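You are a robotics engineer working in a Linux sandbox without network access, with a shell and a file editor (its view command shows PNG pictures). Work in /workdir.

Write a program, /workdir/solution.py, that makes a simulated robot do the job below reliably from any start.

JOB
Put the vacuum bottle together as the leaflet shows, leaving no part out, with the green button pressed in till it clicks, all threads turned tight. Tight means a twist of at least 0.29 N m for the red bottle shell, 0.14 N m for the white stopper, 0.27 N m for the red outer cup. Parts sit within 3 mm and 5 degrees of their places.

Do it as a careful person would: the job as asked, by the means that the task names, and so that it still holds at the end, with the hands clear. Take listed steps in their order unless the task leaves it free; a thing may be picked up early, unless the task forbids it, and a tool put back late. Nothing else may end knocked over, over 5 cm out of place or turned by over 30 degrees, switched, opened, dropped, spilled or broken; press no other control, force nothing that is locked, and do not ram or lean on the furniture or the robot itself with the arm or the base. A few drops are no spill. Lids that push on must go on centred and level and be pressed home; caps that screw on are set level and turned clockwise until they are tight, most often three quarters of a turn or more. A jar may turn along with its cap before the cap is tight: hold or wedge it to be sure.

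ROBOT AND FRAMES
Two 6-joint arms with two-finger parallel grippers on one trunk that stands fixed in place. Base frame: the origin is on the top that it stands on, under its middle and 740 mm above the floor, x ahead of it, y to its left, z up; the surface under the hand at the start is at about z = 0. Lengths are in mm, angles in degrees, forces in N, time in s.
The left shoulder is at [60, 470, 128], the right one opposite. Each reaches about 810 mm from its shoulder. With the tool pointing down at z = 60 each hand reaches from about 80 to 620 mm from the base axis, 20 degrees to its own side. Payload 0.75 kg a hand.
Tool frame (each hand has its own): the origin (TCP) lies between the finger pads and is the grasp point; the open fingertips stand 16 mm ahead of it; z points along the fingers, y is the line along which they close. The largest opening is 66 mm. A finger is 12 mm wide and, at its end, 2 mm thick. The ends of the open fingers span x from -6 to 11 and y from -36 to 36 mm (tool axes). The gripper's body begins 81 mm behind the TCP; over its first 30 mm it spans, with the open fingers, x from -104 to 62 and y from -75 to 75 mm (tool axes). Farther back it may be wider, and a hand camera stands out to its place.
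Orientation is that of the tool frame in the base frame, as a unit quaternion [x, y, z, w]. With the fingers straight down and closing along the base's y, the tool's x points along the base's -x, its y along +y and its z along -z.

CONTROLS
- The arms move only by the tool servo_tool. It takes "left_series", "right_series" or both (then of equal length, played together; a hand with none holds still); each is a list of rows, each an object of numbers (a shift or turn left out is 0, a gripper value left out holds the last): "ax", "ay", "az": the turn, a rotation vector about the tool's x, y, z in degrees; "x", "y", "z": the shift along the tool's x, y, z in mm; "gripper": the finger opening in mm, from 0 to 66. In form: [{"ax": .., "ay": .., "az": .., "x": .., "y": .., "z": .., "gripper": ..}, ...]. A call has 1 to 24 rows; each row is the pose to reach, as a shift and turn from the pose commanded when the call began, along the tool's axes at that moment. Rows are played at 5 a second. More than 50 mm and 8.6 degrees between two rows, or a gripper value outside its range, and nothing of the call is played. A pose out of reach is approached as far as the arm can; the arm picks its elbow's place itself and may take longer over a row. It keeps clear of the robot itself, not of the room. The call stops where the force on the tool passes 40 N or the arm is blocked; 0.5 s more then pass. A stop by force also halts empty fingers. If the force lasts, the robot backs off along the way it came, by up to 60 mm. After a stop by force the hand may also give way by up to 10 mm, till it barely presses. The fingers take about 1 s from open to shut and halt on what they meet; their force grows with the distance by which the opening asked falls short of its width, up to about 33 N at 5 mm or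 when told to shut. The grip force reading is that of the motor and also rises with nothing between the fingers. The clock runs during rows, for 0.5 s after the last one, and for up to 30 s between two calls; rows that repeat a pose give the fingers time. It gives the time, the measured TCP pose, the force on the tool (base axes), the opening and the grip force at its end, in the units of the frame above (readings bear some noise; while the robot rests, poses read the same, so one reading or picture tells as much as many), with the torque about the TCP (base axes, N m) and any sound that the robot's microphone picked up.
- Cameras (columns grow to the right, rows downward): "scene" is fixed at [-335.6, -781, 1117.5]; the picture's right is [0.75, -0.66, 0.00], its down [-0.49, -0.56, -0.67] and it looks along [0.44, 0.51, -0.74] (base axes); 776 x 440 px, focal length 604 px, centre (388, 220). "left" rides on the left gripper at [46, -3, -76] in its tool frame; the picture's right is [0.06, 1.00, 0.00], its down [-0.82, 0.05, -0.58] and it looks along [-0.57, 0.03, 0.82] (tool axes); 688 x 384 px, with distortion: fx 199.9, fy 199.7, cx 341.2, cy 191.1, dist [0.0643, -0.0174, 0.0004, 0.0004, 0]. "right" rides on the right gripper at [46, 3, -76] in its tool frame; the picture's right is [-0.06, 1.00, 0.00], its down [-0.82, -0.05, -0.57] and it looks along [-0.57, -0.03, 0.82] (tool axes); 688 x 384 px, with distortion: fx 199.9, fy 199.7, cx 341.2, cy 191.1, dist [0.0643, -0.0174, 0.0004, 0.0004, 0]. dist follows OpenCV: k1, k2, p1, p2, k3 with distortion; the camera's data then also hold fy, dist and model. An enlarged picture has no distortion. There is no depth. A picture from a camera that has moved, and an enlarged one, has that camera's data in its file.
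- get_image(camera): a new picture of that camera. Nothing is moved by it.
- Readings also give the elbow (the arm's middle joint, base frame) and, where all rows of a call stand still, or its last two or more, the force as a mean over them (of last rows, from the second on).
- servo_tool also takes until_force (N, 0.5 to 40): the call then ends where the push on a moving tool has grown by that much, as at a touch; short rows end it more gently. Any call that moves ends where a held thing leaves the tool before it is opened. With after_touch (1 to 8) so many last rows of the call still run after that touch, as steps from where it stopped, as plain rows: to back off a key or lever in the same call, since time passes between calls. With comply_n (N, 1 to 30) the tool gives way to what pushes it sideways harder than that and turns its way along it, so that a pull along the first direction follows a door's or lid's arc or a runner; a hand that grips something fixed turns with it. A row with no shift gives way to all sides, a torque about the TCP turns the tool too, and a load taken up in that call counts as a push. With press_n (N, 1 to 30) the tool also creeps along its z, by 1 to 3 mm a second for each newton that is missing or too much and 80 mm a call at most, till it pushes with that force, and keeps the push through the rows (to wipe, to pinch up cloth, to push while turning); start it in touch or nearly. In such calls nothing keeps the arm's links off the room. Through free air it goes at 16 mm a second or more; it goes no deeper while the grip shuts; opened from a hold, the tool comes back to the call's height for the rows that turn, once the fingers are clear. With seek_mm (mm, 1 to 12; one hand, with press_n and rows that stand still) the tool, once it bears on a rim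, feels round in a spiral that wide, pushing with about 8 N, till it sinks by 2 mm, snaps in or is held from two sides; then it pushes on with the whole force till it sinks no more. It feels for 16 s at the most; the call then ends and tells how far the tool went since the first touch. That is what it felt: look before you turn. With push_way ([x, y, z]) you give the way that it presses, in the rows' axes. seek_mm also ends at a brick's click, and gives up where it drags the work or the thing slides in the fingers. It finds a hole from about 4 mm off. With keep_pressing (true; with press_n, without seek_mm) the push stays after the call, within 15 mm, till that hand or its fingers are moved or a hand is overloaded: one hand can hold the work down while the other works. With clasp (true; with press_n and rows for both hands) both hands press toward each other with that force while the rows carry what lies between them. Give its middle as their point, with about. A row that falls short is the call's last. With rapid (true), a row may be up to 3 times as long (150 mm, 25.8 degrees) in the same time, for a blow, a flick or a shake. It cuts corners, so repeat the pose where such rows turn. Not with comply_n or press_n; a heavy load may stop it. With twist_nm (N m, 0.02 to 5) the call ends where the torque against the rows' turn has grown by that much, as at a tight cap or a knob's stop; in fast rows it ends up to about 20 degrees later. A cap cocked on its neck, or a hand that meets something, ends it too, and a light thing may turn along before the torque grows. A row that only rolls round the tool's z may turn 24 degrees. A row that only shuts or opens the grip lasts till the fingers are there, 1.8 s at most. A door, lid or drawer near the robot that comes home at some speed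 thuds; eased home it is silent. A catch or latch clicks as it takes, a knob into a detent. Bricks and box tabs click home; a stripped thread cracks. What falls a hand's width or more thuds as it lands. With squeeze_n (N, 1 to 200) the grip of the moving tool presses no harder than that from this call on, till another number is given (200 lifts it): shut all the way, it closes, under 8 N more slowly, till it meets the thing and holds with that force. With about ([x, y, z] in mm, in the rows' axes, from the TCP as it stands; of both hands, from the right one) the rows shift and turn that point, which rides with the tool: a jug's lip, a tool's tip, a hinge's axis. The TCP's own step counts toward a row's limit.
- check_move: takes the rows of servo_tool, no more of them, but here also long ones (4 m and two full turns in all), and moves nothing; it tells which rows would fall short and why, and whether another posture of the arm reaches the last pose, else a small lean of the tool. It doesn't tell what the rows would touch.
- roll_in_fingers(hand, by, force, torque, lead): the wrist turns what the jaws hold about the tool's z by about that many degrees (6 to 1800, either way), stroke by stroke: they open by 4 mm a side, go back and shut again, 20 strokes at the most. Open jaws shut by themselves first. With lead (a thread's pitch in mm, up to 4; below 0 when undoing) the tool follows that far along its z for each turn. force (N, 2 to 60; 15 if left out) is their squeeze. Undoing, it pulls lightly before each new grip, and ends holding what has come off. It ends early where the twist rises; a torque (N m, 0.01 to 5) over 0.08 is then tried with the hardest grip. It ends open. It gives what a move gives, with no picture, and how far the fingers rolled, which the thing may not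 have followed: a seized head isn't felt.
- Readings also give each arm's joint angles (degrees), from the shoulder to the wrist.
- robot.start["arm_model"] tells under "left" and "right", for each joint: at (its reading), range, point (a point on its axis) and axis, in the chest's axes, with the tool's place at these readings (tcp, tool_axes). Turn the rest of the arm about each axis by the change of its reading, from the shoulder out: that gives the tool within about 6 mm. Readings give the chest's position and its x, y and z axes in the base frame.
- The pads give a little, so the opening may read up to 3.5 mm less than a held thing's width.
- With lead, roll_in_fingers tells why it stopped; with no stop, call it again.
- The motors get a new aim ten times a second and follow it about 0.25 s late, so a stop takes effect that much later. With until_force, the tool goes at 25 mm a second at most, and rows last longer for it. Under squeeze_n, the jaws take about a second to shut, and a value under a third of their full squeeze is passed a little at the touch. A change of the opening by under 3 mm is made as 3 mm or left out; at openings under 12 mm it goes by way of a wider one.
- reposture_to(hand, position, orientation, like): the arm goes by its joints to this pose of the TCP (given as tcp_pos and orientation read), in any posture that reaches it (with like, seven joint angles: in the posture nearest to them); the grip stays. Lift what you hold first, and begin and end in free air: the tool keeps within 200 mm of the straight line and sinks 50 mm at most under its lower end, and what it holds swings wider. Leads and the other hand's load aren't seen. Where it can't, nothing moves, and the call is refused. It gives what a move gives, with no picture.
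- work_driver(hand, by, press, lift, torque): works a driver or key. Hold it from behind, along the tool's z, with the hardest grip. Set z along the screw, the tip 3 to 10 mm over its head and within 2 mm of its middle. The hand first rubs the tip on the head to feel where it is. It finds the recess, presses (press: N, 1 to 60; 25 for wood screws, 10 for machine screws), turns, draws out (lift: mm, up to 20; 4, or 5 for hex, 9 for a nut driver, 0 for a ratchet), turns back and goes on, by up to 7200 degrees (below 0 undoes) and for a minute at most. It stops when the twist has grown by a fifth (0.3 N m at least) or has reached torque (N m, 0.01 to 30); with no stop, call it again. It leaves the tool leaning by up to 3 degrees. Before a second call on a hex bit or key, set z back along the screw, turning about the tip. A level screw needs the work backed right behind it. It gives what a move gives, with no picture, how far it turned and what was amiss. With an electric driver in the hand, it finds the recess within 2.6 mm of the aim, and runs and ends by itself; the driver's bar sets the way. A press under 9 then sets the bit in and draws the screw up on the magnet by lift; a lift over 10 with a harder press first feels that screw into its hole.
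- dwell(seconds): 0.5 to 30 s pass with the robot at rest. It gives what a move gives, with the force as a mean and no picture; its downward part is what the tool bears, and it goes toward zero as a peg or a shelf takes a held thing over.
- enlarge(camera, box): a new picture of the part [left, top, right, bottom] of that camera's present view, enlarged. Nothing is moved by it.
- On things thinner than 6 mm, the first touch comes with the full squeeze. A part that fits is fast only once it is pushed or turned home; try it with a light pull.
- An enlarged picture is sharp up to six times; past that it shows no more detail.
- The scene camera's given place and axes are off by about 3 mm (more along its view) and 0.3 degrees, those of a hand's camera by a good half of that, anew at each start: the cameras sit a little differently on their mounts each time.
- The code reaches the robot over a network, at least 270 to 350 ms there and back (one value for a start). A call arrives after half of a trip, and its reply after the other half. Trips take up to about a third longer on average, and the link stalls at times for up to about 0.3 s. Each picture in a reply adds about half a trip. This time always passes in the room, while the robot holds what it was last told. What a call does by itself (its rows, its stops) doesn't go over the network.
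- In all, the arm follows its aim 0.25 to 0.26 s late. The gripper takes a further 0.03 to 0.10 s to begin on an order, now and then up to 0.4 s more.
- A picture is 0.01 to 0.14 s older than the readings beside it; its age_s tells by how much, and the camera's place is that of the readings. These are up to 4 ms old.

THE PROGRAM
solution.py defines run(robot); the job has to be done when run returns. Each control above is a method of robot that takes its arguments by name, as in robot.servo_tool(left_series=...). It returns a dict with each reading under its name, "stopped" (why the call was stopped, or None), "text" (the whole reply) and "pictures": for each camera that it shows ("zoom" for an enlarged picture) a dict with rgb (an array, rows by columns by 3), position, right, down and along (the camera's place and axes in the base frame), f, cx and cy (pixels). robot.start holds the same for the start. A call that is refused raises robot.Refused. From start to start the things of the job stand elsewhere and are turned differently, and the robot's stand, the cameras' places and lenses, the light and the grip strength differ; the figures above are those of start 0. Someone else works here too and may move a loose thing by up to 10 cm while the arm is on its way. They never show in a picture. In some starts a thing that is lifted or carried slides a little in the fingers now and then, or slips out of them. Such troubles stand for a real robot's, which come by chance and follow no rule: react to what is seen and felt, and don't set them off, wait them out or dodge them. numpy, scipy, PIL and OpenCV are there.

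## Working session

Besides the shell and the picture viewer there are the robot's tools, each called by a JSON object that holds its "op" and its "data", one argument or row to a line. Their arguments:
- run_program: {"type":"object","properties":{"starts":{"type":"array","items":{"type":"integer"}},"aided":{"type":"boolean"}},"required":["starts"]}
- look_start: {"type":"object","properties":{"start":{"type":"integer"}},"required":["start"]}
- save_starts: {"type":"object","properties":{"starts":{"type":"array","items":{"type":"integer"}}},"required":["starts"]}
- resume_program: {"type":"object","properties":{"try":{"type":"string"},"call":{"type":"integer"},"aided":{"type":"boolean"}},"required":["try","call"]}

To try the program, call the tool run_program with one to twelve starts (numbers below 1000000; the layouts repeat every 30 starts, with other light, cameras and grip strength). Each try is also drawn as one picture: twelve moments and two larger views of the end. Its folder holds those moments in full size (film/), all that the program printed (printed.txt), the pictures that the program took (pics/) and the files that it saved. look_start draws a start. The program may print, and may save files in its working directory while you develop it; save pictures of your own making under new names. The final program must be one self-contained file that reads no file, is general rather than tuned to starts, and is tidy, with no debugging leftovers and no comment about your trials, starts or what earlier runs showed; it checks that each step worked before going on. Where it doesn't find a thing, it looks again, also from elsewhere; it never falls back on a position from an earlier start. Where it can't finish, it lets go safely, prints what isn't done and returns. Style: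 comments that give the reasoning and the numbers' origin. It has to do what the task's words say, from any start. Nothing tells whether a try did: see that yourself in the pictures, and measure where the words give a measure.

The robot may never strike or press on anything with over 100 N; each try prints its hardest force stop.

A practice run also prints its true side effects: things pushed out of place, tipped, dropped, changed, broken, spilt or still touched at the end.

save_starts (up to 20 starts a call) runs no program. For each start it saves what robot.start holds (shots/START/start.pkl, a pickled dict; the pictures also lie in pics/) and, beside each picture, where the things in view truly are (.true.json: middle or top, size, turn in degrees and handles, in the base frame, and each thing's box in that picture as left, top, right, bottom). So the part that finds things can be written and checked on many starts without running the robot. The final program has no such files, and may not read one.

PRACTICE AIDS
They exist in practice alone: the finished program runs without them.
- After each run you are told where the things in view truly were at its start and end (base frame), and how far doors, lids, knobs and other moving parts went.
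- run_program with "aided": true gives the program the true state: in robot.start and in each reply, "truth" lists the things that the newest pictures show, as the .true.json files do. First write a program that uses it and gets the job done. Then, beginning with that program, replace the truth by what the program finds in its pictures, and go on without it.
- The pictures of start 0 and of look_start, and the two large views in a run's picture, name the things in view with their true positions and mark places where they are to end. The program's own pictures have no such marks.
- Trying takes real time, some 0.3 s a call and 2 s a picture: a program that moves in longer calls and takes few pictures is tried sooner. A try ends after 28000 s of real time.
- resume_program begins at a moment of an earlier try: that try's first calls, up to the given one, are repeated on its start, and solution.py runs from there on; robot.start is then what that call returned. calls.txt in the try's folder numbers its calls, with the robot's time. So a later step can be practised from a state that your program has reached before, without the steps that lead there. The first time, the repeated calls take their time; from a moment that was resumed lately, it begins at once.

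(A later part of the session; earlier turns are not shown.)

```bash
cd /workdir && cat src/60_motion.py src/65_plan.py
```

```text
# ---------------------------------------------------------------------------------------------
# Moving the arms. Goals are true poses; the believed joint errors and the friction are made up for.

class Arms:
    # Each joint is a spring with friction: it sags under a part of the hand's weight, and it only
    # moves once its command leads it by some play, which grows with that weight's lever.
    STIFFNESS = np.array([200, 240, 190, 95, 95, 12]) * 1e3  # N mm per radian
    SAGGING_WEIGHT = np.array([0, 10, 6, 5, 5, 0])  # N
    RUBBING_WEIGHT = np.array([0, 6.5, 5.7, 3, 3, 0])  # N
    IDLE_PLAY = np.array([0.25, 0.02, 0.02, 0.11, 0.11, 0.21]) * DEG
    ROW_SHIFT, ROW_TURN, ROWS = 36, 7 * DEG, 24  # within what servo_tool allows

    def __init__(self, robot, belief):
        self.robot, self.belief = robot, belief
        self.reply = robot.start
        self.aim = dict(belief.joints)  # the last command
        self.adrift = set(SIDES)  # the arms whose last command is known to half a degree only
        self.bias = {side: np.zeros(6) for side in SIDES}  # the sag beyond what is foreseen
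        self.sounds = []

    def call(self, control, **arguments):
        try:
            reply = getattr(self.robot, control)(**arguments)
        except self.robot.Refused as refusal:
            self.adrift.update(SIDES)
            raise Setback(f'the robot refused: {refusal}') from refusal
        if control != 'enlarge':
            self.reply = reply
            self.belief.read(reply)
            self.sounds.append(str(reply.get('heard')))
        return reply

    def anchor(self, side):
        """Rows count from the last command, which is unknown at first and after a stop: this gives
        an absolute one."""
        self.aim[side] = self.belief.joints[side] + self.friction(side, self.belief.joints[side])[0]
        pose = tool_pose(side, self.aim[side])
        vector = cv2.Rodrigues(pose[:3, :3])[0].ravel()
        quaternion = np.r_[unit(vector) * np.sin(length(vector) / 2), np.cos(length(vector) / 2)]
        try:
            self.call('reposture_to', hand=side, position=pose[:3, 3].tolist(), orientation=quaternion.tolist(),
                      like=self.reply[side + '_joint angles'])
        except Setback:
            return  # the bias takes up the difference
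        self.adrift.discard(side)
        self.bias[side] = np.zeros(6)

    def friction(self, side, joints):
        """The middle and the half width of the range in which a command may lead the joints at rest."""
        lever = joint_twists(side, joints, carry(tool_pose(side, joints), -120 * EZ))[2] / self.STIFFNESS
        return lever * self.SAGGING_WEIGHT, self.IDLE_PLAY + abs(lever) * self.RUBBING_WEIGHT

    def between(self, side, start, end, pace=1.0):
        """Evenly spaced joint angles after start and up to end, close enough to be rows."""
        for count in itertools.count(1):
            steps = np.linspace(start, end, count + 1)
            poses = [tool_pose(side, joints) for joints in steps]
            twists = np.array([twist_between(a, b) for a, b in zip(poses, poses[1:])])
            if (length(twists[:, :3]).max() <= pace * self.ROW_SHIFT and abs(end - start).max() <= count * 10 * DEG
                    and length(twists[:, 3:]).max() <= pace * self.ROW_TURN):
                return list(steps[1:])

    def send(self, side, aims, opening=None, **options):
        """Commands joint angles, one row each. Returns whether the robot stopped short."""
        aims = [step for a, b in zip([self.aim[side]] + aims, aims) for step in self.between(side, a, b, 1.15)]
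        size = -(-len(aims) // -(-len(aims) // (self.ROWS - 3)))
        for first in range(0, len(aims), size):
            back = inverse(tool_pose(side, self.aim[side]))
            rows = []
            for self.aim[side] in aims[first:first + size]:
                twist = twist_between(np.eye(4), back @ tool_pose(side, self.aim[side])) / np.repeat([1, DEG], 3)
                rows.append(dict(zip(('x', 'y', 'z', 'ax', 'ay', 'az'), twist.tolist())))
                if opening is not None:
                    rows[-1]['gripper'] = float(opening)
            reply = self.call('servo_tool', **{side + '_series': rows}, **options)
            if reply['stopped'] or 'out of reach' in reply['text']:
                self.aim[side] = self.belief.joints[side]  # as the robot does after a stop
                self.adrift.add(side)
                return True
        return False

    def follow(self, side, path, push=0, learn=True, **options):
        """Takes an arm through true joint angles, with a downward push in N at each of them."""
        error, last = self.belief.joint_error(side), self.belief.joints[side]
        start, lead, aims = last, np.zeros(6), []
        for joints, force in zip(path, np.broadcast_to(push, len(path))):
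            goal = joints - error
            moving = abs(goal - last) > 0.1 * DEG
            lead, last = np.where(moving, np.sign(goal - last), lead), np.where(moving, goal, last)
            give = -force * joint_twists(side, joints, carry(tool_pose(side, joints), PAD))[2] / self.STIFFNESS
            lead = np.where(abs(give) > 0.1 * DEG, np.sign(give), lead)
            sag, play = self.friction(side, joints)
            aims.append(goal + sag + self.bias[side] + lead * play + give)
        stopped = self.send(side, aims + aims[-1:], **options)
        if learn and not stopped:  # what is left of a short move in free air shows an unforeseen sag
            miss = goal - self.belief.joints[side]
            telling = (lead != 0) & (abs(goal - start).max() < 12 * DEG)
            share = np.where(abs(miss) > 0.3 * DEG, 0.6, 0.25)  # less than that is mostly scatter
            self.bias[side] = np.clip(self.bias[side] + share * miss * telling, -0.9 * DEG, 0.9 * DEG)
        return stopped

    def travel(self, side, stations, pace=1.0, **options):
        if side in self.adrift:
            self.anchor(side)
        stations = [self.belief.true_joints(side)] + list(stations)
        path = [step for a, b in zip(stations, stations[1:]) for step in self.between(side, a, b, pace)]
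        self.bias[side] = self.bias[side] / 2
        if self.follow(side, path, **options):
            raise Setback('the arm was stopped on its way')

    def straight(self, side, goal, step=12, start=None):
        """The joint angles along a straight line of the fingertips."""
        start = self.belief.locate(side) if start is None else start
        twist = twist_between(start, goal, FINGERTIP)
        count = int(max(length(twist[:3]) / step, length(twist[3:]) / (4 * DEG))) + 1
        path = [joints_for(side, twisted(start, twist * (i + 1) / count, FINGERTIP)) for i in range(count)]
        if min(map(leeway, path)) < -5 * DEG:
            raise Setback('the hand cannot reach that far')
        return path

    def line(self, side, goal, step=12, **options):
        if self.follow(side, self.straight(side, goal, step), **options):
            raise Setback('the hand was stopped')

    def settle(self, side, goal, point=FINGERTIP, tolerance=0.8, slack=1.5):
        """Brings a point of the hand to its goal in free air, to within a tolerance sideways and a
        slack in height. The big joints stick and slip by a millimetre's worth, so the last bit is
        left to the wrist."""
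        for _ in range(5):
            joints, pose = self.belief.true_joints(side), self.belief.locate(side)
            miss = twist_between(pose, goal, point)
            if length(miss[:2]) < tolerance and abs(miss[2]) < slack and length(miss[3:]) < 1 * DEG:
                break
            change = joints_for(side, goal) - joints
            if abs(change).max() > 2 * DEG:
                self.line(side, goal, 6)
                continue
            rows = joint_twists(side, joints, carry(pose, point))
            rows, miss = (a / np.array([[0.3, 0.3, slack / 2, 0.5 * DEG, 0.5 * DEG, 1 * DEG]]).T
                          for a in (rows, miss[:, None]))
            options = []  # as few joints as will do: each that moves may miss by a tenth of a degree
            for used in itertools.product((0, 1), repeat=6):
                change = np.linalg.lstsq(rows * used, miss, rcond=None)[0]
                if (abs(change[:, 0]) > 0.1 * DEG).sum() == sum(used):
                    scatter = ((rows * used * 0.13 * DEG) ** 2).sum()
                    options.append((((rows @ change - miss) ** 2).sum() + scatter, change[:, 0]))
            change = min(options, key=lambda option: option[0])[1]
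            if not change.any():
                break
            self.follow(side, [joints + change])

    def grip(self, side, goal):
        """Moves the fingers alone and slowly, since a quick grip would shoot a round part out of them.
        The gripper makes no step under 3 mm as asked, and needs two more rows to arrive."""
        goal = np.clip(goal, 0, FULL_OPENING)
        for _ in range(2):
            start = self.belief.opening[side]
            widths = np.linspace(start, goal, int(abs(goal - start) / 3.2) + 1)[1:]
            if not len(widths):
                break
            rows = [{'gripper': float(width)} for width in (*widths, goal, goal)]
            if not self.call('servo_tool', **{side + '_series': rows})['stopped']:
                break
            self.aim[side] = self.belief.joints[side]
            self.adrift.add(side)
        return self.belief.opening[side]

    def twist(self, side):
        """The torque in N m against a clockwise turn of the hand."""
        return -tool_pose(side, self.belief.joints[side])[:3, 2] @ self.reply[side + '_wrist_torque']
# ---------------------------------------------------------------------------------------------
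# Choosing grasps and ways.

class Grip:
    """Where the fingers close on a part: the width there, and the band of heights they may use.

    They close on the part's axis, or on an upright line at some offset from it.
    """

    def __init__(self, width, low, high, offset=(0, 0), dent=0, most_lean=90):
        self.width, self.low, self.high, self.offset, self.most_lean = width, low, high, offset, most_lean
        self.opening = min(FULL_OPENING, width + (10 if 10 < width < 20 else 16))
        self.shut = width - (dent or 9)  # rubber is only dented, all else gets the full squeeze
        self.least = max(1, width - 5 - 0.6 * dent)  # the opening reads no less with the part in the fingers

    def pose(self, lean, reverse=False):
        """The hand in the part's frame, leaning about its closing line, as far down as the band allows."""
        # The more the fingers cross the axis, the farther they reach past it, where they are wider.
        depth = 3 + np.clip(self.width / 2 - 5, 0, 8) * np.sin(lean) ** 2
        hand = turn(EY * (np.pi + lean)) @ turn(EZ * np.pi * reverse) @ shift((-PAD[0], 0, depth - FINGERTIP[2]))
        corners = np.array([(x + flare * back, 0, 16 - back) for x, flare in ((-1, -0.36), (8.1, 0.2))
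                            for back in (0, depth)])
        heights = carry(hand, corners)[:, 2]
        if abs(lean) < 100 * DEG:
            height = min(self.low - heights.min(), self.high - 1)
        else:  # from the underside of a part that stands on its head
            height = max(self.high - 1.5 - heights.max(), self.low - 1)
        return shift((*self.offset, height)) @ hand


GRIPS = {
    'cushion': Grip(58, 14, 24, dent=5),
    'liner': Grip(32.8, 129.5, 143),
    'gasket': Grip(4.1, 5, 11, (0, 19), most_lean=30),
    'shell': Grip(49.8, 141, 160),
    'bumper': Grip(4, 20, 30, (0, 46), most_lean=60),
    'ring': Grip(34, 1.5, 7, (44, 0)),
    'strainer': Grip(32, 35.5, 43),
    'stopper': Grip(40, 6, 27),
    'button': Grip(18, 6.5, 13),
    'inner cup': Grip(48, 16, 42),
    'outer cup': Grip(59, 24, 62),
}
# The gasket only stays round if it is taken by its wall; where it does not lie flat, it is first taken across.
ACROSS_GASKET = Grip(42, 3, 11, dent=8)
ALL_ROUND = np.arange(0, 360, 15) * DEG
FOLDED = [(-35, 120, 85), (-50, 125, 90), (-10, 100, 85)]  # shoulder, elbow, pitch: the fingers pass over all parts
BACK_OFF = 45  # the hand waits this far back from a grasp
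GROUND = [(Shape(box((-900, 900), (-1200, 1200), (-50, 0)), step=900), np.eye(4))]


def leans(sizes):
    return list(dict.fromkeys(sign * size for size in sizes for sign in (1, -1)))


def pressing_pose(point, lean):
    """The hand in a part's frame with the lowest spot of its fingertips on a point."""
    return shift(point) @ turn(EY * (np.pi + lean)) @ shift(4.5 * np.sign(lean) * EX - FINGERTIP)


def strain(joints):
    """How awkward a posture is: a stretched elbow or wrist makes small moves coarse."""
    if leeway(joints) < 0:
        return np.inf
    return (3 * max(0, 1 - (joints[2] - LOWEST[2]) / (35 * DEG)) ** 2
            + 3 * max(0, 1 - leeway(joints) / (15 * DEG)) ** 2 + 0.2 * joints[3] ** 2 + 0.1 * joints[5] ** 2)


class Planner:
    def __init__(self, belief):
        self.belief = belief
        self.random = np.random.default_rng(0)

    def obstacles(self, side, without=(), with_other_arm=True):
        """All but the table and the board."""
        board = self.belief.locate('board')
        hem = shift(-25 * EY)  # the fingers may brush the cloth's edge
        pieces = [(LEAFLET, board), (WALL, board), (CLOTH, board @ hem), (MAST, np.eye(4))]
        pieces += self.belief.body_pieces(['board', *without])
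        pieces += self.belief.robot_pieces(other(side))[:None if with_other_arm else 1]
        return pieces

    def floor(self):
        return GROUND + [(BOARD, self.belief.locate('board'))]

    def gap(self, side, joints, opening, pieces, load=None):
        """The least distance of an arm, and of the points it carries, from the pieces and its own pedestal."""
        arm = arm_pieces(side, joints, opening)
        points = skin_of(arm[1:])
        if load is not None:
            points = np.r_[points, carry(arm[2][1], load)]
        return min(clearance(np.r_[skin_of(arm[:1]), points], pieces),
                   clearance(points, [(PEDESTAL, shift(SHOULDER[side]))]))

    def station_cost(self, side, poses, opening, name, part_pose):
        """The cost of a hand's standing at a part (the first pose) and coming by the other poses."""
        postures = [joints_for(side, pose) for pose in poses]
        hand = hand_pieces(poses[0], opening)
        if (clearance(skin_of(hand[1:]), self.floor()) < 0.3 or clearance(skin_of(hand[:1]), self.floor()) < 8
                or clearance(skin_of(hand[:1]), [(PARTS[name], part_pose)]) < 5):
            return np.inf
        on_stack = self.belief.stack()
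        placing = length(part_pose[:2, 3] - self.belief.locate('foot')[:2, 3]) < 5
        pieces = self.obstacles(side, [name] + (on_stack if placing else []), False)
        gap = min(self.gap(side, joints, opening, pieces) for joints in postures)
        if placing:
            stack = [(PARTS[n], self.belief.locate(n)) for n in on_stack if n != name]
            if clearance(skin_of(hand[1:]), stack) < 0.3:
                return np.inf
            gap = min(gap, clearance(skin_of(hand[:1]), stack))
        # A part that lies on its side rolls off the table at the lightest touch.
        rolling = [(PARTS[n], self.belief.locate(n)) for n in PARTS
                   if n != name and self.belief.knows(n) and abs(self.belief.locate(n)[2, 2]) < 0.5]
        spare = min(self.gap(side, joints, opening, rolling) for joints in postures) if rolling else 70
        return np.inf if gap < 2 else 30 / gap + 150 / spare - 2.5

    def best_station(self, side, name, base, opening, part_pose, rise):
        """The cheapest way to turn a grasp about the axis of a part that is at part_pose and is
        lifted or lowered by rise: (cost, hand in the part's frame)."""
        options = []
        for azimuth in [0] if name == 'ring' else ALL_ROUND:
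            grasp = turn(EZ * azimuth) @ base
            pose = part_pose @ grasp
            poses = [pose, pose @ shift(-EZ * BACK_OFF), shift(EZ * rise) @ pose]
            postures = np.array([joints_for(side, p) for p in poses])
            if np.ptp(postures, axis=0).max() < 70 * DEG:
                # A closing line that is not level would put one finger under the part.
                options.append((max(map(strain, postures)) + 20 * pose[2, 1] ** 2, grasp, poses))
        best = (np.inf, None)
        for cost, grasp, poses in sorted(options, key=lambda option: option[0]):
            if cost >= best[0]:
                break
            cost += self.station_cost(side, poses, opening, name, part_pose)
            if cost < best[0]:
                best = (cost, grasp)
        return best

    def stations(self, name, grip, pose, rise, letting_go=False):
        """best_station() as a function of the way to take a part: (side, lean, reverse)."""
        opening = grip.width + 6 if letting_go else grip.opening
        return functools.cache(lambda side, lean, reverse: self.best_station(
            side, name, grip.pose(lean * DEG, reverse), opening, pose, rise))

    @staticmethod
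    def cheapest(grip, take, put, inverted=False):
        """The best way to take a part at one of two stations and put it at the other: (cost, side, grasp)."""
        best = (np.inf, None, None)
        sizes = (135, 120) if inverted else range(0, grip.most_lean + 1, 15)
        for lean, side, reverse in itertools.product(leans(sizes), SIDES, {False, any(grip.offset)}):
            cost = 0 if inverted else (lean / 30) ** 2
            for station in (take, put):
                if cost < best[0]:
                    cost += station(side, lean, reverse)[0]
            if cost < best[0]:
                best = (cost, side, take(side, lean, reverse)[1])
        return best

    def resting_places(self, name):
        """Free places on the board to set a part down and take it anew: upright first, then lying."""
        board, part = self.belief.locate('board'), PARTS[name]
        others = self.belief.body_pieces(['board', name]) + [(NESTS, board)]
        spots = carry(board, floor_grid((-140, -360), (100, 361), 40).reshape(-1, 3) + EZ * BOARD_TOP)
        room = np.array([clearance(spot + np.outer([5, 40], EZ), others) - part.radius for spot in spots]).clip(None, 45)
        wanted = (self.belief.centre(name) + 2 * self.belief.centre('foot')) / 3
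        chosen = []
        for spot in spots[np.argsort(length(spots - wanted) - 5 * room)]:
            if len(chosen) < 6 and all(length(spot - taken) > 75 for taken in chosen):
                chosen.append(spot)
        for group in rests(name)[:2]:
            places = [shift(spot) @ pose for spot in chosen for pose in group[::2]]
            yield [place for place in places if clearance(carry(place, part.skin), others) > 12]

    def aside(self, side):
        """The resting posture in which an arm hides the least of the board from the scene camera."""
        into = inverse(self.belief.locate('scene camera'))
        spots = carry(into @ self.belief.locate('board'), floor_grid((-220, -450), (200, 451), 30).reshape(-1, 3))
        pieces, options = self.obstacles(side, with_other_arm=False), []
        for yaw, (shoulder, elbow, pitch) in itertools.product(
                (-5, 10, 25) if side == 'left' else (-30, -55, -80, -105, -130), FOLDED):
            joints = np.array([yaw, shoulder, elbow, 0, pitch, 0]) * DEG
            arm = [(shape, into @ pose) for shape, pose in arm_pieces(side, joints, FULL_OPENING)]
            if self.gap(side, joints, FULL_OPENING, pieces) > 35 and clearance(np.zeros((1, 3)), arm) > 60:
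                options.append((1 - unhidden(spots, arm).mean() + 0.03 * abs(joints[0]), joints))
        return min(options, key=lambda option: option[0])[1]

    def route(self, side, goal, opening, held, room):
        """Stations in joint space that lead to the goal with some room to spare, or None."""
        start = self.belief.true_joints(side)
        pieces = self.obstacles(side, [held]) + self.floor()
        load = carry(self.belief.relative(held, side), PARTS[held].skin[::3]) if held else None
        ends = [(carry(tool_pose(side, joints), FINGERTIP), self.gap(side, joints, opening, pieces, load))
                for joints in (start, goal)]
        levers = np.array([550, 550, 450, 250, 300, 110])  # how far each joint moves the hand at the most
        tightest, known = min(0, leeway(start), leeway(goal)) - DEG, {}

        def free(a, b):
            key = (a.tobytes(), b.tobytes())
            if key not in known:
                steps = np.linspace(a, b, int(abs(b - a) @ levers / 35) + 3)[1:]
                known[key] = all(map(roomy, self.random.permutation(steps)))
            return known[key]

        def roomy(joints):  # near the ends, a little less room than they have will do
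            tip = carry(tool_pose(side, joints), FINGERTIP)
            needed = min([room] + [min(gap - 1.5, 0.7 * gap) + 0.08 * length(tip - end) for end, gap in ends])
            return leeway(joints) > tightest and self.gap(side, joints, opening, pieces, load) > needed

        def lifted(joints):
            radius, height = wrist_place(joints)
            return [joints] + [with_wrist_at(joints, r, level) for level in (200, 290, 370, 440) if level > height + 20
                               for r in {radius, np.clip(radius, 220, 300)}]

        # A missing part may stand anywhere, so then the ways that pass 60 mm over its height come first.
        missing = [part.height for name, part in PARTS.items() if not self.belief.knows(name)]
        safe = 150 + max(missing, default=-np.inf) + (PARTS[held].height if held else 0)

        def cost(stations):
            too_low = any(wrist_place(joints)[1] < safe for joints in stations[1:-1])
            return abs(np.diff(stations, axis=0)).sum(0) @ levers + 2000 * too_low

        tries = sorted(([start, a, b, goal] for a in lifted(start) for b in lifted(goal)), key=cost)
        for i in self.random.integers(len(tries), size=80):
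            middle = (start + goal) / 2 + self.random.normal(size=6) * 25 * DEG
            middle = with_wrist_at(middle, *self.random.uniform((130, 250), (420, 440)))
            tries.append(tries[i][:2] + [middle] + tries[i][2:])
        for stations in tries:
            legs = [(a, b) for a, b in zip(stations, stations[1:]) if length(a - b) > 1e-6]
            if all(free(a, b) for a, b in legs):
                return [b for _, b in legs] or [goal]
        return None
```

```bash
cd /workdir && cat src/50_belief.py src/70_eyes.py
```

```text
# ---------------------------------------------------------------------------------------------
# What is believed about the room: one Kalman filter over the joints' errors and the bodies' poses.

def camera_pose(picture):
    u, _, v = np.linalg.svd(np.array([picture['right'], picture['down'], picture['along']]).T)
    pose = shift(picture['position'])
    pose[:3, :3] = u @ v
    return pose


class Body:
    def __init__(self, shape, pivot, index):
        self.shape, self.pivot = shape, pivot
        self.cells = slice(index, index + 6)  # its twist about the pivot, in the parent's axes
        self.parent = None  # a side for that hand, another body, or None for the room
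        self.pose = np.eye(4)  # in the parent's frame
        self.known = False


class Belief:
    # A joint's true angle is its reading plus a lasting error of some degrees, plus a passing one
    # that changes with posture and load.
    LASTING = np.array([1.0, 1.8, 2.2, 2.5, 2.5, 2.5]) * DEG
    PASSING = np.array([0.2, 0.3, 0.3, 0.35, 0.35, 0.35]) * DEG
    POSTURE_CHANGE = 40 * DEG  # over this much joint travel the passing error is a new one

    def __init__(self, start):
        self.errors = {side: slice(12 * i, 12 * i + 12) for i, side in enumerate(SIDES)}
        self.offsets = np.zeros(24)
        shapes = {'scene camera': None, 'left camera': None, 'right camera': None, 'board': BOARD, **PARTS}
        self.bodies = {name: Body(shape, getattr(shape, 'centre', np.zeros(3)), 24 + 6 * i)
                       for i, (name, shape) in enumerate(shapes.items())}
        self.covariance = np.zeros((24 + 6 * len(shapes),) * 2)
        self.covariance[:24, :24] = np.diag(np.tile(np.r_[self.LASTING, self.PASSING], 2) ** 2)
        self.joints, self.opening = {}, {}
        self.read(start)
        # The tolerances of the cameras' mounts are those that the robot's data give.
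        self.put('scene camera', camera_pose(start['pictures']['scene']), spread(4, 0.35))
        self.mounts = {side: [] for side in SIDES}
        for side in SIDES:
            self.read_camera(side, start['pictures'][side])
            self.put(side + ' camera', self.mounts[side][0], spread(2, 0.2), side)

    def read(self, reply):
        for side in SIDES:
            joints = np.delete(reply[side + '_joint angles'], 2) * READING_SIGN[side] * DEG
            # The angles come in tenths of a degree; the finer reading of the TCP sharpens them.
            tcp = np.array(reply[side + '_tcp_pos'])
            rows = joint_twists(side, joints, tcp)[:3]
            miss = tcp - tool_pose(side, joints)[:3, 3]
            self.note_joints(side, joints + rows.T @ np.linalg.solve(rows @ rows.T + 1e4 * np.eye(3), miss))
            self.opening[side] = reply[side + '_width']

    def read_camera(self, side, picture):
        """A hand's picture tells the arm's readings at its moment, given the mean mount so far."""
        mounts = self.mounts[side]
        mounts.append(inverse(tool_pose(side, self.joints[side])) @ camera_pose(picture))
        mount = twisted(mounts[0], np.median([twist_between(mounts[0], m) for m in mounts], 0), np.zeros(3))
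        tool = camera_pose(picture) @ inverse(mount)
        miss = twist_between(tool_pose(side, self.joints[side]), tool)
        rows = joint_twists(side, self.joints[side], tool[:3, 3]) * np.repeat([1, 200], 3)[:, None]
        change = np.linalg.solve(rows.T @ rows + 400 * np.eye(6), rows.T @ (miss * np.repeat([1, 200], 3)))
        self.note_joints(side, self.joints[side] + change)

    def note_joints(self, side, joints):
        travel = length(joints - self.joints.get(side, joints))
        if travel > 0.3 * DEG:
            self.unsettle(side, np.exp(-(travel + 1.5 * DEG) / self.POSTURE_CHANGE))
        self.joints[side] = joints

    def unsettle(self, side, kept):
        """Lets the passing error of an arm fade to the share kept, and a new one take its place."""
        cells = np.arange(6) + self.errors[side].start + 6
        self.offsets[cells] *= kept
        self.covariance[cells] *= kept
        self.covariance[:, cells] *= kept
        self.covariance[cells, cells] += (1 - kept ** 2) * self.PASSING ** 2

    def distrust(self, side, share):
        """Doubts the lasting error of an arm anew, by a share of what it was doubted at the start."""
        cells = np.arange(6) + self.errors[side].start
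        self.covariance[cells, cells] += (share * self.LASTING) ** 2

    def joint_error(self, side):
        return self.offsets[self.errors[side]].reshape(2, 6).sum(0)

    def true_joints(self, side):
        return self.joints[side] + self.joint_error(side)

    def knows(self, name):
        return name not in self.bodies or self.bodies[name].known and self.knows(self.bodies[name].parent)

    def holder(self, name):
        return self.bodies[name].parent if self.bodies[name].parent in SIDES else None

    def stack(self):
        return [name for name in PARTS if name == 'foot' or self.bodies[name].parent == 'foot']

    def locate(self, name):
        if name is None:
            return np.eye(4)
        if name in SIDES:
            return tool_pose(name, self.true_joints(name))
        return self.locate(self.bodies[name].parent) @ self.bodies[name].pose

    def relative(self, name, frame):
        return inverse(self.locate(frame)) @ self.locate(name)

    def centre(self, name):
        return carry(self.locate(name), self.bodies[name].pivot)

    def sensitivity(self, name):
        """The twist of a frame about the room's origin for each entry of the state."""
        rows = np.zeros((6, len(self.covariance)))
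        if name in SIDES:
            rows[:, self.errors[name]] = np.tile(joint_twists(name, self.true_joints(name)), 2)
        elif name is not None:
            body = self.bodies[name]
            rows = self.sensitivity(body.parent)
            rows[:, body.cells] = np.linalg.inv(transfer(self.locate(body.parent)[:3, :3], self.centre(name)))
        return rows

    def pivot(self, name):
        return FINGERTIP if name in SIDES else self.bodies[name].pivot

    def relative_sensitivity(self, name, frame):
        """The same for a body's twist about its pivot, against another frame and in that one's axes."""
        to_frame = transfer(self.locate(frame)[:3, :3], carry(self.locate(name), self.pivot(name)))
        return to_frame @ (self.sensitivity(name) - self.sensitivity(frame))

    def doubt(self, name, frame):
        rows = self.relative_sensitivity(name, frame)
        return rows @ self.covariance @ rows.T

    def put(self, name, pose, doubt, parent=None):
        """Sets a body's pose in its parent's frame, regardless of what was believed before."""
        body = self.bodies[name]
        body.pose, body.parent, body.known = pose, parent, True
        self.covariance[body.cells] = self.covariance[:, body.cells] = 0
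        self.loosen(name, doubt)

    def forget(self, name):
        self.bodies[name].known, self.bodies[name].parent = False, None

    def loosen(self, name, doubt):
        cells = self.bodies[name].cells
        self.covariance[cells, cells] += doubt

    def attach(self, name, parent):
        """From now on the body moves with another parent."""
        body = self.bodies[name]
        change = np.eye(len(self.covariance))
        change[body.cells] = self.relative_sensitivity(name, parent)
        self.covariance = change @ self.covariance @ change.T
        body.pose, body.parent = self.relative(name, parent), parent

    def fuse(self, name, frame, pose, information, gradient=np.zeros(6)):
        """Takes in a measured pose of a body in a frame; a few rounds deal with large turns."""
        total = np.zeros(len(self.covariance))
        for _ in range(3):
            rows = self.relative_sensitivity(name, frame)
            miss = twist_between(self.relative(name, frame), pose, self.pivot(name))
            gain = self.covariance @ rows.T @ np.linalg.inv(np.eye(6) + information @ rows @ self.covariance @ rows.T)
            step = gain @ (gradient + information @ (miss + rows @ total)) - total
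            total += step
            self.offsets += step[:24]
            for body in self.bodies.values():
                body.pose = twisted(body.pose, step[body.cells], body.pivot)
        self.covariance -= gain @ information @ rows @ self.covariance
        self.covariance = (self.covariance + self.covariance.T) / 2

    def assume(self, name, frame, pose, doubt):
        """Takes in what contact tells about a body's pose in a frame."""
        self.fuse(name, frame, pose, np.linalg.inv(doubt))

    def robot_pieces(self, side):
        return ([(PEDESTAL, shift(SHOULDER[side]))]
                + arm_pieces(side, self.true_joints(side), self.opening[side]))

    def body_pieces(self, without=()):
        return [(body.shape, self.locate(name)) for name, body in self.bodies.items()
                if body.shape and self.knows(name) and name not in without]

    def screens(self, camera, without=()):
        """All that may hide something from a camera, in its frame."""
        pieces = self.body_pieces(['board', *without]) + [(MAST, np.eye(4))]
        if self.knows('board') and 'board' not in without:
            pieces.append((NESTS, self.locate('board')))
        for side in SIDES:
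            arm = self.robot_pieces(side)
            if camera == side + ' camera':  # its own housing is behind it
                arm = arm[:-3] if side in without else arm[:-3] + arm[-2:]
            pieces += arm
        into = inverse(self.locate(camera))
        return [(shape, into @ pose) for shape, pose in pieces]

    def match(self, view, name):
        """Fits a body, or the fingers of the camera's own hand, to a view."""
        if name in SIDES:
            def pieces(pose):
                return hand_pieces(pose, self.opening[name])[1:]
        else:
            def pieces(pose):
                return [(self.bodies[name].shape, pose)]
        guess, doubt = self.relative(name, view.camera), self.doubt(name, view.camera)
        match = Match(view, pieces, self.pivot(name), guess, doubt, self.screens(view.camera, [name]))
        match.surprise = 0
        if match.quality:  # by how many standard deviations the fit differs from the belief
            pull = match.gradient + match.information @ twist_between(guess, match.pose, self.pivot(name))
            step = np.linalg.solve(np.eye(6) + doubt @ match.information, doubt @ pull)
            match.surprise = np.sqrt(abs(step @ np.linalg.solve(doubt + 1e-12 * np.eye(6), step)))
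        return match

    def match_scene(self, view):
        """Fits the board with all that stands on it, as if that were one body."""
        held, back = [name for name in PARTS if self.holder(name)], inverse(self.locate('board'))
        standing = [(shape, back @ pose) for shape, pose in self.body_pieces(held)]
        screens = self.screens(view.camera, ['board'] + [name for name in PARTS if name not in held])
        return Match(view, lambda board: [(shape, board @ pose) for shape, pose in standing], self.pivot('board'),
                     self.relative('board', view.camera), self.doubt('board', view.camera), screens)

    def tint(self, view, name, pose=None):
        """The share of a part that a view should show, and the evidence of its colour there."""
        points, _ = silhouette(view, PARTS[name], self.relative(name, view.camera) if pose is None else pose)
        seen = view.contains(view.project(points)) & unhidden(points, self.screens(view.camera, [name]))
        evidence = view.evidence(PARTS[name].colour, view.project(points[seen]))
        return seen.sum() / max(len(seen), 1), evidence.sum() / (len(evidence) + 3)

    def accept(self, view, name, match):
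        self.fuse(name, view.camera, match.pose, match.information, match.gradient)
# ---------------------------------------------------------------------------------------------
# Looking.

class Eyes:
    NUDGED = spread((8, 8, 1), (2, 2, 12))
    SLID = spread(5, (6, 18, 6))  # in the fingers a part turns mostly about their closing line

    def __init__(self, arms, belief):
        self.arms, self.belief = arms, belief
        self.lenses = {camera: View(camera + ' camera', picture)
                       for camera, picture in arms.robot.start['pictures'].items()}
        for lens in self.lenses.values():
            lens.gain = white_balance(lens, belief.locate(lens.camera))

    def picture(self, camera, points=None, magnify=6):
        """A picture without distortion that frames some points of the room, or the whole view."""
        lens = self.lenses[camera]
        middle, half = lens.size / 2, lens.size / 2
        if points is not None:
            pixels = np.clip(self.pixels(camera, points), 0, lens.size)
            half = half * np.clip(((np.ptp(pixels, axis=0) * 1.1 + 14) / lens.size).max(), 1 / magnify, 1)
            middle = np.clip((pixels.min(0) + pixels.max(0)) / 2, half, lens.size - half)
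        frame = np.round(np.r_[middle - half, middle + half]).astype(int).tolist()
        picture = self.arms.call('enlarge', camera=camera, box=frame)['pictures']['zoom']
        if camera in SIDES:
            self.belief.read_camera(camera, picture)
        return View(lens.camera, picture, lens.gain)

    def pixels(self, camera, points):
        lens = self.lenses[camera]
        return lens.project(carry(inverse(self.belief.locate(lens.camera)), points))

    def close_up(self, camera, spot, reach):
        return self.picture(camera, spot + reach * np.r_[np.eye(3), -np.eye(3)])

    def skin(self, *names):
        return skin_of([(PARTS[name], self.belief.locate(name)) for name in names])

    def missing(self):
        return [name for name in PARTS if not self.belief.bodies[name].known]

    def find_board(self):
        """The board is the landmark by which all cameras are set right."""
        belief, view = self.belief, self.picture('scene')
        belief.put('board', shift(board_place(view, belief.locate(view.camera))), spread((8, 8, 0.3), (0.05, 0.05, 1)))
        if not self.fit(view, 'board'):
            belief.forget('board')
        return belief.knows('board')

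    def fit(self, view, name, strictness=0):
        """Takes in the fit of a body if it is good; the liner's and the shell's edges show less well."""
        match = self.belief.match(view, name)
        good = (match.quality > (0.42 if name in ('liner', 'shell') else 0.5) + 0.1 * strictness
                and match.share > 0.12 + 0.2 * strictness and match.surprise < 6)
        if good:
            self.belief.accept(view, name, match)
        return good

    def refit(self, view, name, mover):
        """Tries a fit again on the chance that the mover was nudged, or slid in the fingers."""
        belief, before = self.belief, self.belief.covariance.copy()
        belief.loosen(mover, self.SLID if belief.holder(mover) else self.NUDGED)
        if self.fit(view, name, 1):
            return True
        belief.covariance = before
        return False

    def orient(self, view, side, margin):
        """Sets a hand's camera right by the whole scene at once, since single edges are easily mistaken while
        its aim is in doubt. A fit has to be better by a margin than what is believed. Returns whether one was."""
        belief, before, options = self.belief, self.belief.covariance, []
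        for share in (0, 0.3, 0.5, 0.75, 1):
            belief.covariance = before.copy()
            belief.distrust(side, share)
            options.append((belief.match_scene(view), belief.covariance))
        match, covariance = max(options, key=lambda option: option[0].quality)
        better = match.quality >= max(0.5, options[0][0].quality + margin)
        log('ORIENT', side, better, np.array([option[0].quality for option in options]))
        belief.covariance = covariance if better else before
        if better:  # it counts for little, as the things in it are fitted one by one afterward
            belief.fuse('board', view.camera, match.pose, match.information / 10, match.gradient / 10)
        return better

    def update(self, view, again=False):
        """Fits all that should show in a view, and forgets what is gone. Returns the names of what was seen."""
        belief, hands = self.belief, [side for side in SIDES if view.camera == side + ' camera']
        if hands and not self.steady(view):
            again = self.orient(view, hands[0], 0)
        sizes = {}  # in pixels
        for name in filter(belief.knows, PARTS):
            centre = carry(inverse(belief.locate(view.camera)), belief.centre(name))
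            size = view.focal * PARTS[name].reach / length(centre)
            if view.contains(view.project(centre), -size):
                sizes[name] = size
        # What stands still sets the camera right first.
        names = sorted(sizes, key=lambda name: (belief.holder(name) is not None, -sizes[name]))
        seen = [name for name in hands + ['board'] + names if self.fit(view, name)]
        for name in names:
            if name in seen or not belief.knows(name):
                continue
            share, tint = belief.tint(view, name)
            stack = belief.stack()
            mover = 'foot' if name in stack and not set(stack) & set(seen) else name
            if share > 0.3 and belief.bodies[mover].parent != 'foot' and self.refit(view, name, mover):
                seen.append(name)
            elif share > 0.5 and sizes[name] > 6 and not belief.holder(name):
                if hands and not again and sizes[name] > 20:  # the camera's own aim may be what is wrong
                    again = True
                    if self.orient(view, hands[0], 0.07):
                        return self.update(view, again)
                if tint < -0.3 and self.steady(view):
                    log('GONE', name, mover, share, tint)
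                    belief.forget(mover)
        return seen

    def look(self, camera, points=None, magnify=6):
        self.view = self.picture(camera, points, magnify)
        return self.update(self.view)

    def steady(self, view):
        """Whether the camera's own aim is known well enough to tell where things are."""
        return np.trace(self.belief.doubt(view.camera, 'board')[3:, 3:]) < (1.2 * DEG) ** 2

    def adopt(self, view, sighting):
        log('FOUND', sighting.name, view.camera, sighting.score, sighting.merit)
        self.belief.put(sighting.name, sighting.guess, sighting.doubt)
        self.belief.accept(view, sighting.name, sighting.match)

    def search(self, view, names):
        """Looks for some of the missing parts; each find masks its pixels for the next round."""
        found = []
        while self.steady(view) and set(names) & set(self.missing()):
            sightings = Search(self.belief, view).best([name for name in self.missing() if name in names])
            for sighting in sightings:
                if sighting.name not in found:
                    self.adopt(view, sighting)
                    found.append(sighting.name)
            if not sightings:
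                break
        return found

    def examine(self, camera, name):
        """Tries all the ways in which a loose part may rest against a close-up. Returns whether it was seen."""
        belief, centre = self.belief, self.belief.centre(name)
        if not self.lenses[camera].contains(self.pixels(camera, centre)):
            return False
        view = self.close_up(camera, centre, PARTS[name].reach + 12)
        seen = name in self.update(view)
        if not belief.knows(name):
            return bool(self.search(view, [name]))
        if belief.bodies[name].parent is None and name != 'foot' and self.steady(view):
            search = Search(belief, view, [name])
            present = Sighting(search, name, belief.locate(name), spread(2, 3))
            for rival in search.on_table(name)[:1]:
                change = twist_between(belief.locate(name), rival.pose, PARTS[name].centre)
                differs = length(change[:3]) > 8 or angle_between(rival.pose[:3, 2], belief.locate(name)[:3, 2]) > 20 * DEG
                if not seen or differs and rival.merit > present.merit:
                    self.adopt(view, rival)
                    return True
            if not seen and present.match.share > 0.8 and present.match.quality < 0.45:
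                log('GONE after close-up', name, present.match.quality)
                belief.forget(name)
        return seen

    def scan(self, camera, points=None):
        """Brings the belief up to date in a view, and closes in on each patch that might be a missing part."""
        view = self.picture(camera, points)
        self.update(view)
        for name in self.search(view, PARTS):
            if self.belief.knows(name):
                self.examine(camera, name)
        for name in self.missing() if self.steady(view) else ():
            for spot in itertools.islice(Search(self.belief, view).patches(name, PARTS[name].height / 2, 0.15), 2):
                if name in self.missing():
                    close = self.close_up(camera, spot, 1.3 * PARTS[name].reach + 25)
                    self.update(close)
                    self.search(close, [name])

    def survey(self):
        """Scans the table with the scene camera, in three overlapping tiles."""
        for middle in (0, -300, 300):
            corners = np.array(list(itertools.product((-260, 220), (middle - 190, middle + 190), [30])))
            self.scan('scene', carry(self.belief.locate('board'), corners))

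    def seek_on_stack(self, camera, name, highest):
        """Looks whether a part that left the fingers came to rest on the stack, up to some height over its seat."""
        belief, part = self.belief, PARTS[name]
        middle = carry(belief.locate('foot'), EZ * (part.seat + (highest + part.height) / 2))
        view = self.close_up(camera, middle, part.reach + highest / 2 + 15)
        self.update(view)
        if not belief.knows('foot'):
            return
        # Guided by the stack it sits true; askew, or cocked on the top, it has to fit clearly better to be believed.
        tight, loose = spread((0.7, 0.7, 5), (1.5, 1.5, 10)), spread((4, 4, 5), (9, 9, 10))
        guesses = [(shift(EZ * height), doubt, bonus) for height in np.arange(0, highest + 5, 10)
                   for doubt, bonus in ((tight, 0.08), (loose, 0))]
        guesses += [(shift(EZ * (highest - 3)) @ turn(axis * 28 * DEG, part.centre), loose, -0.03)
                    for axis in round_about(6)]
        best = (0,)
        for (pose, doubt, bonus), heading in itertools.product(guesses, ALL_ROUND[::2] if name == 'ring' else [0]):
            pose = shift(EZ * part.seat) @ pose @ turn(EZ * heading)
            belief.put(name, pose, doubt, 'foot')
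            match = belief.match(view, name)
            if match.quality > 0.5 and match.share > 0.25:
                tint = belief.tint(view, name, match.pose)[1]
                height = (belief.relative(view.camera, 'foot') @ match.pose)[2, 3] - part.seat
                score = match.quality + 0.4 * tint + bonus
                if tint > 0.25 and height > -4 and score > best[0]:
                    best = (score, pose, doubt)
        log('ON STACK?', name, best[0])
        if best[0]:
            belief.put(name, *best[1:], 'foot')
        if not (best[0] and self.fit(view, name)):
            belief.forget(name)
```

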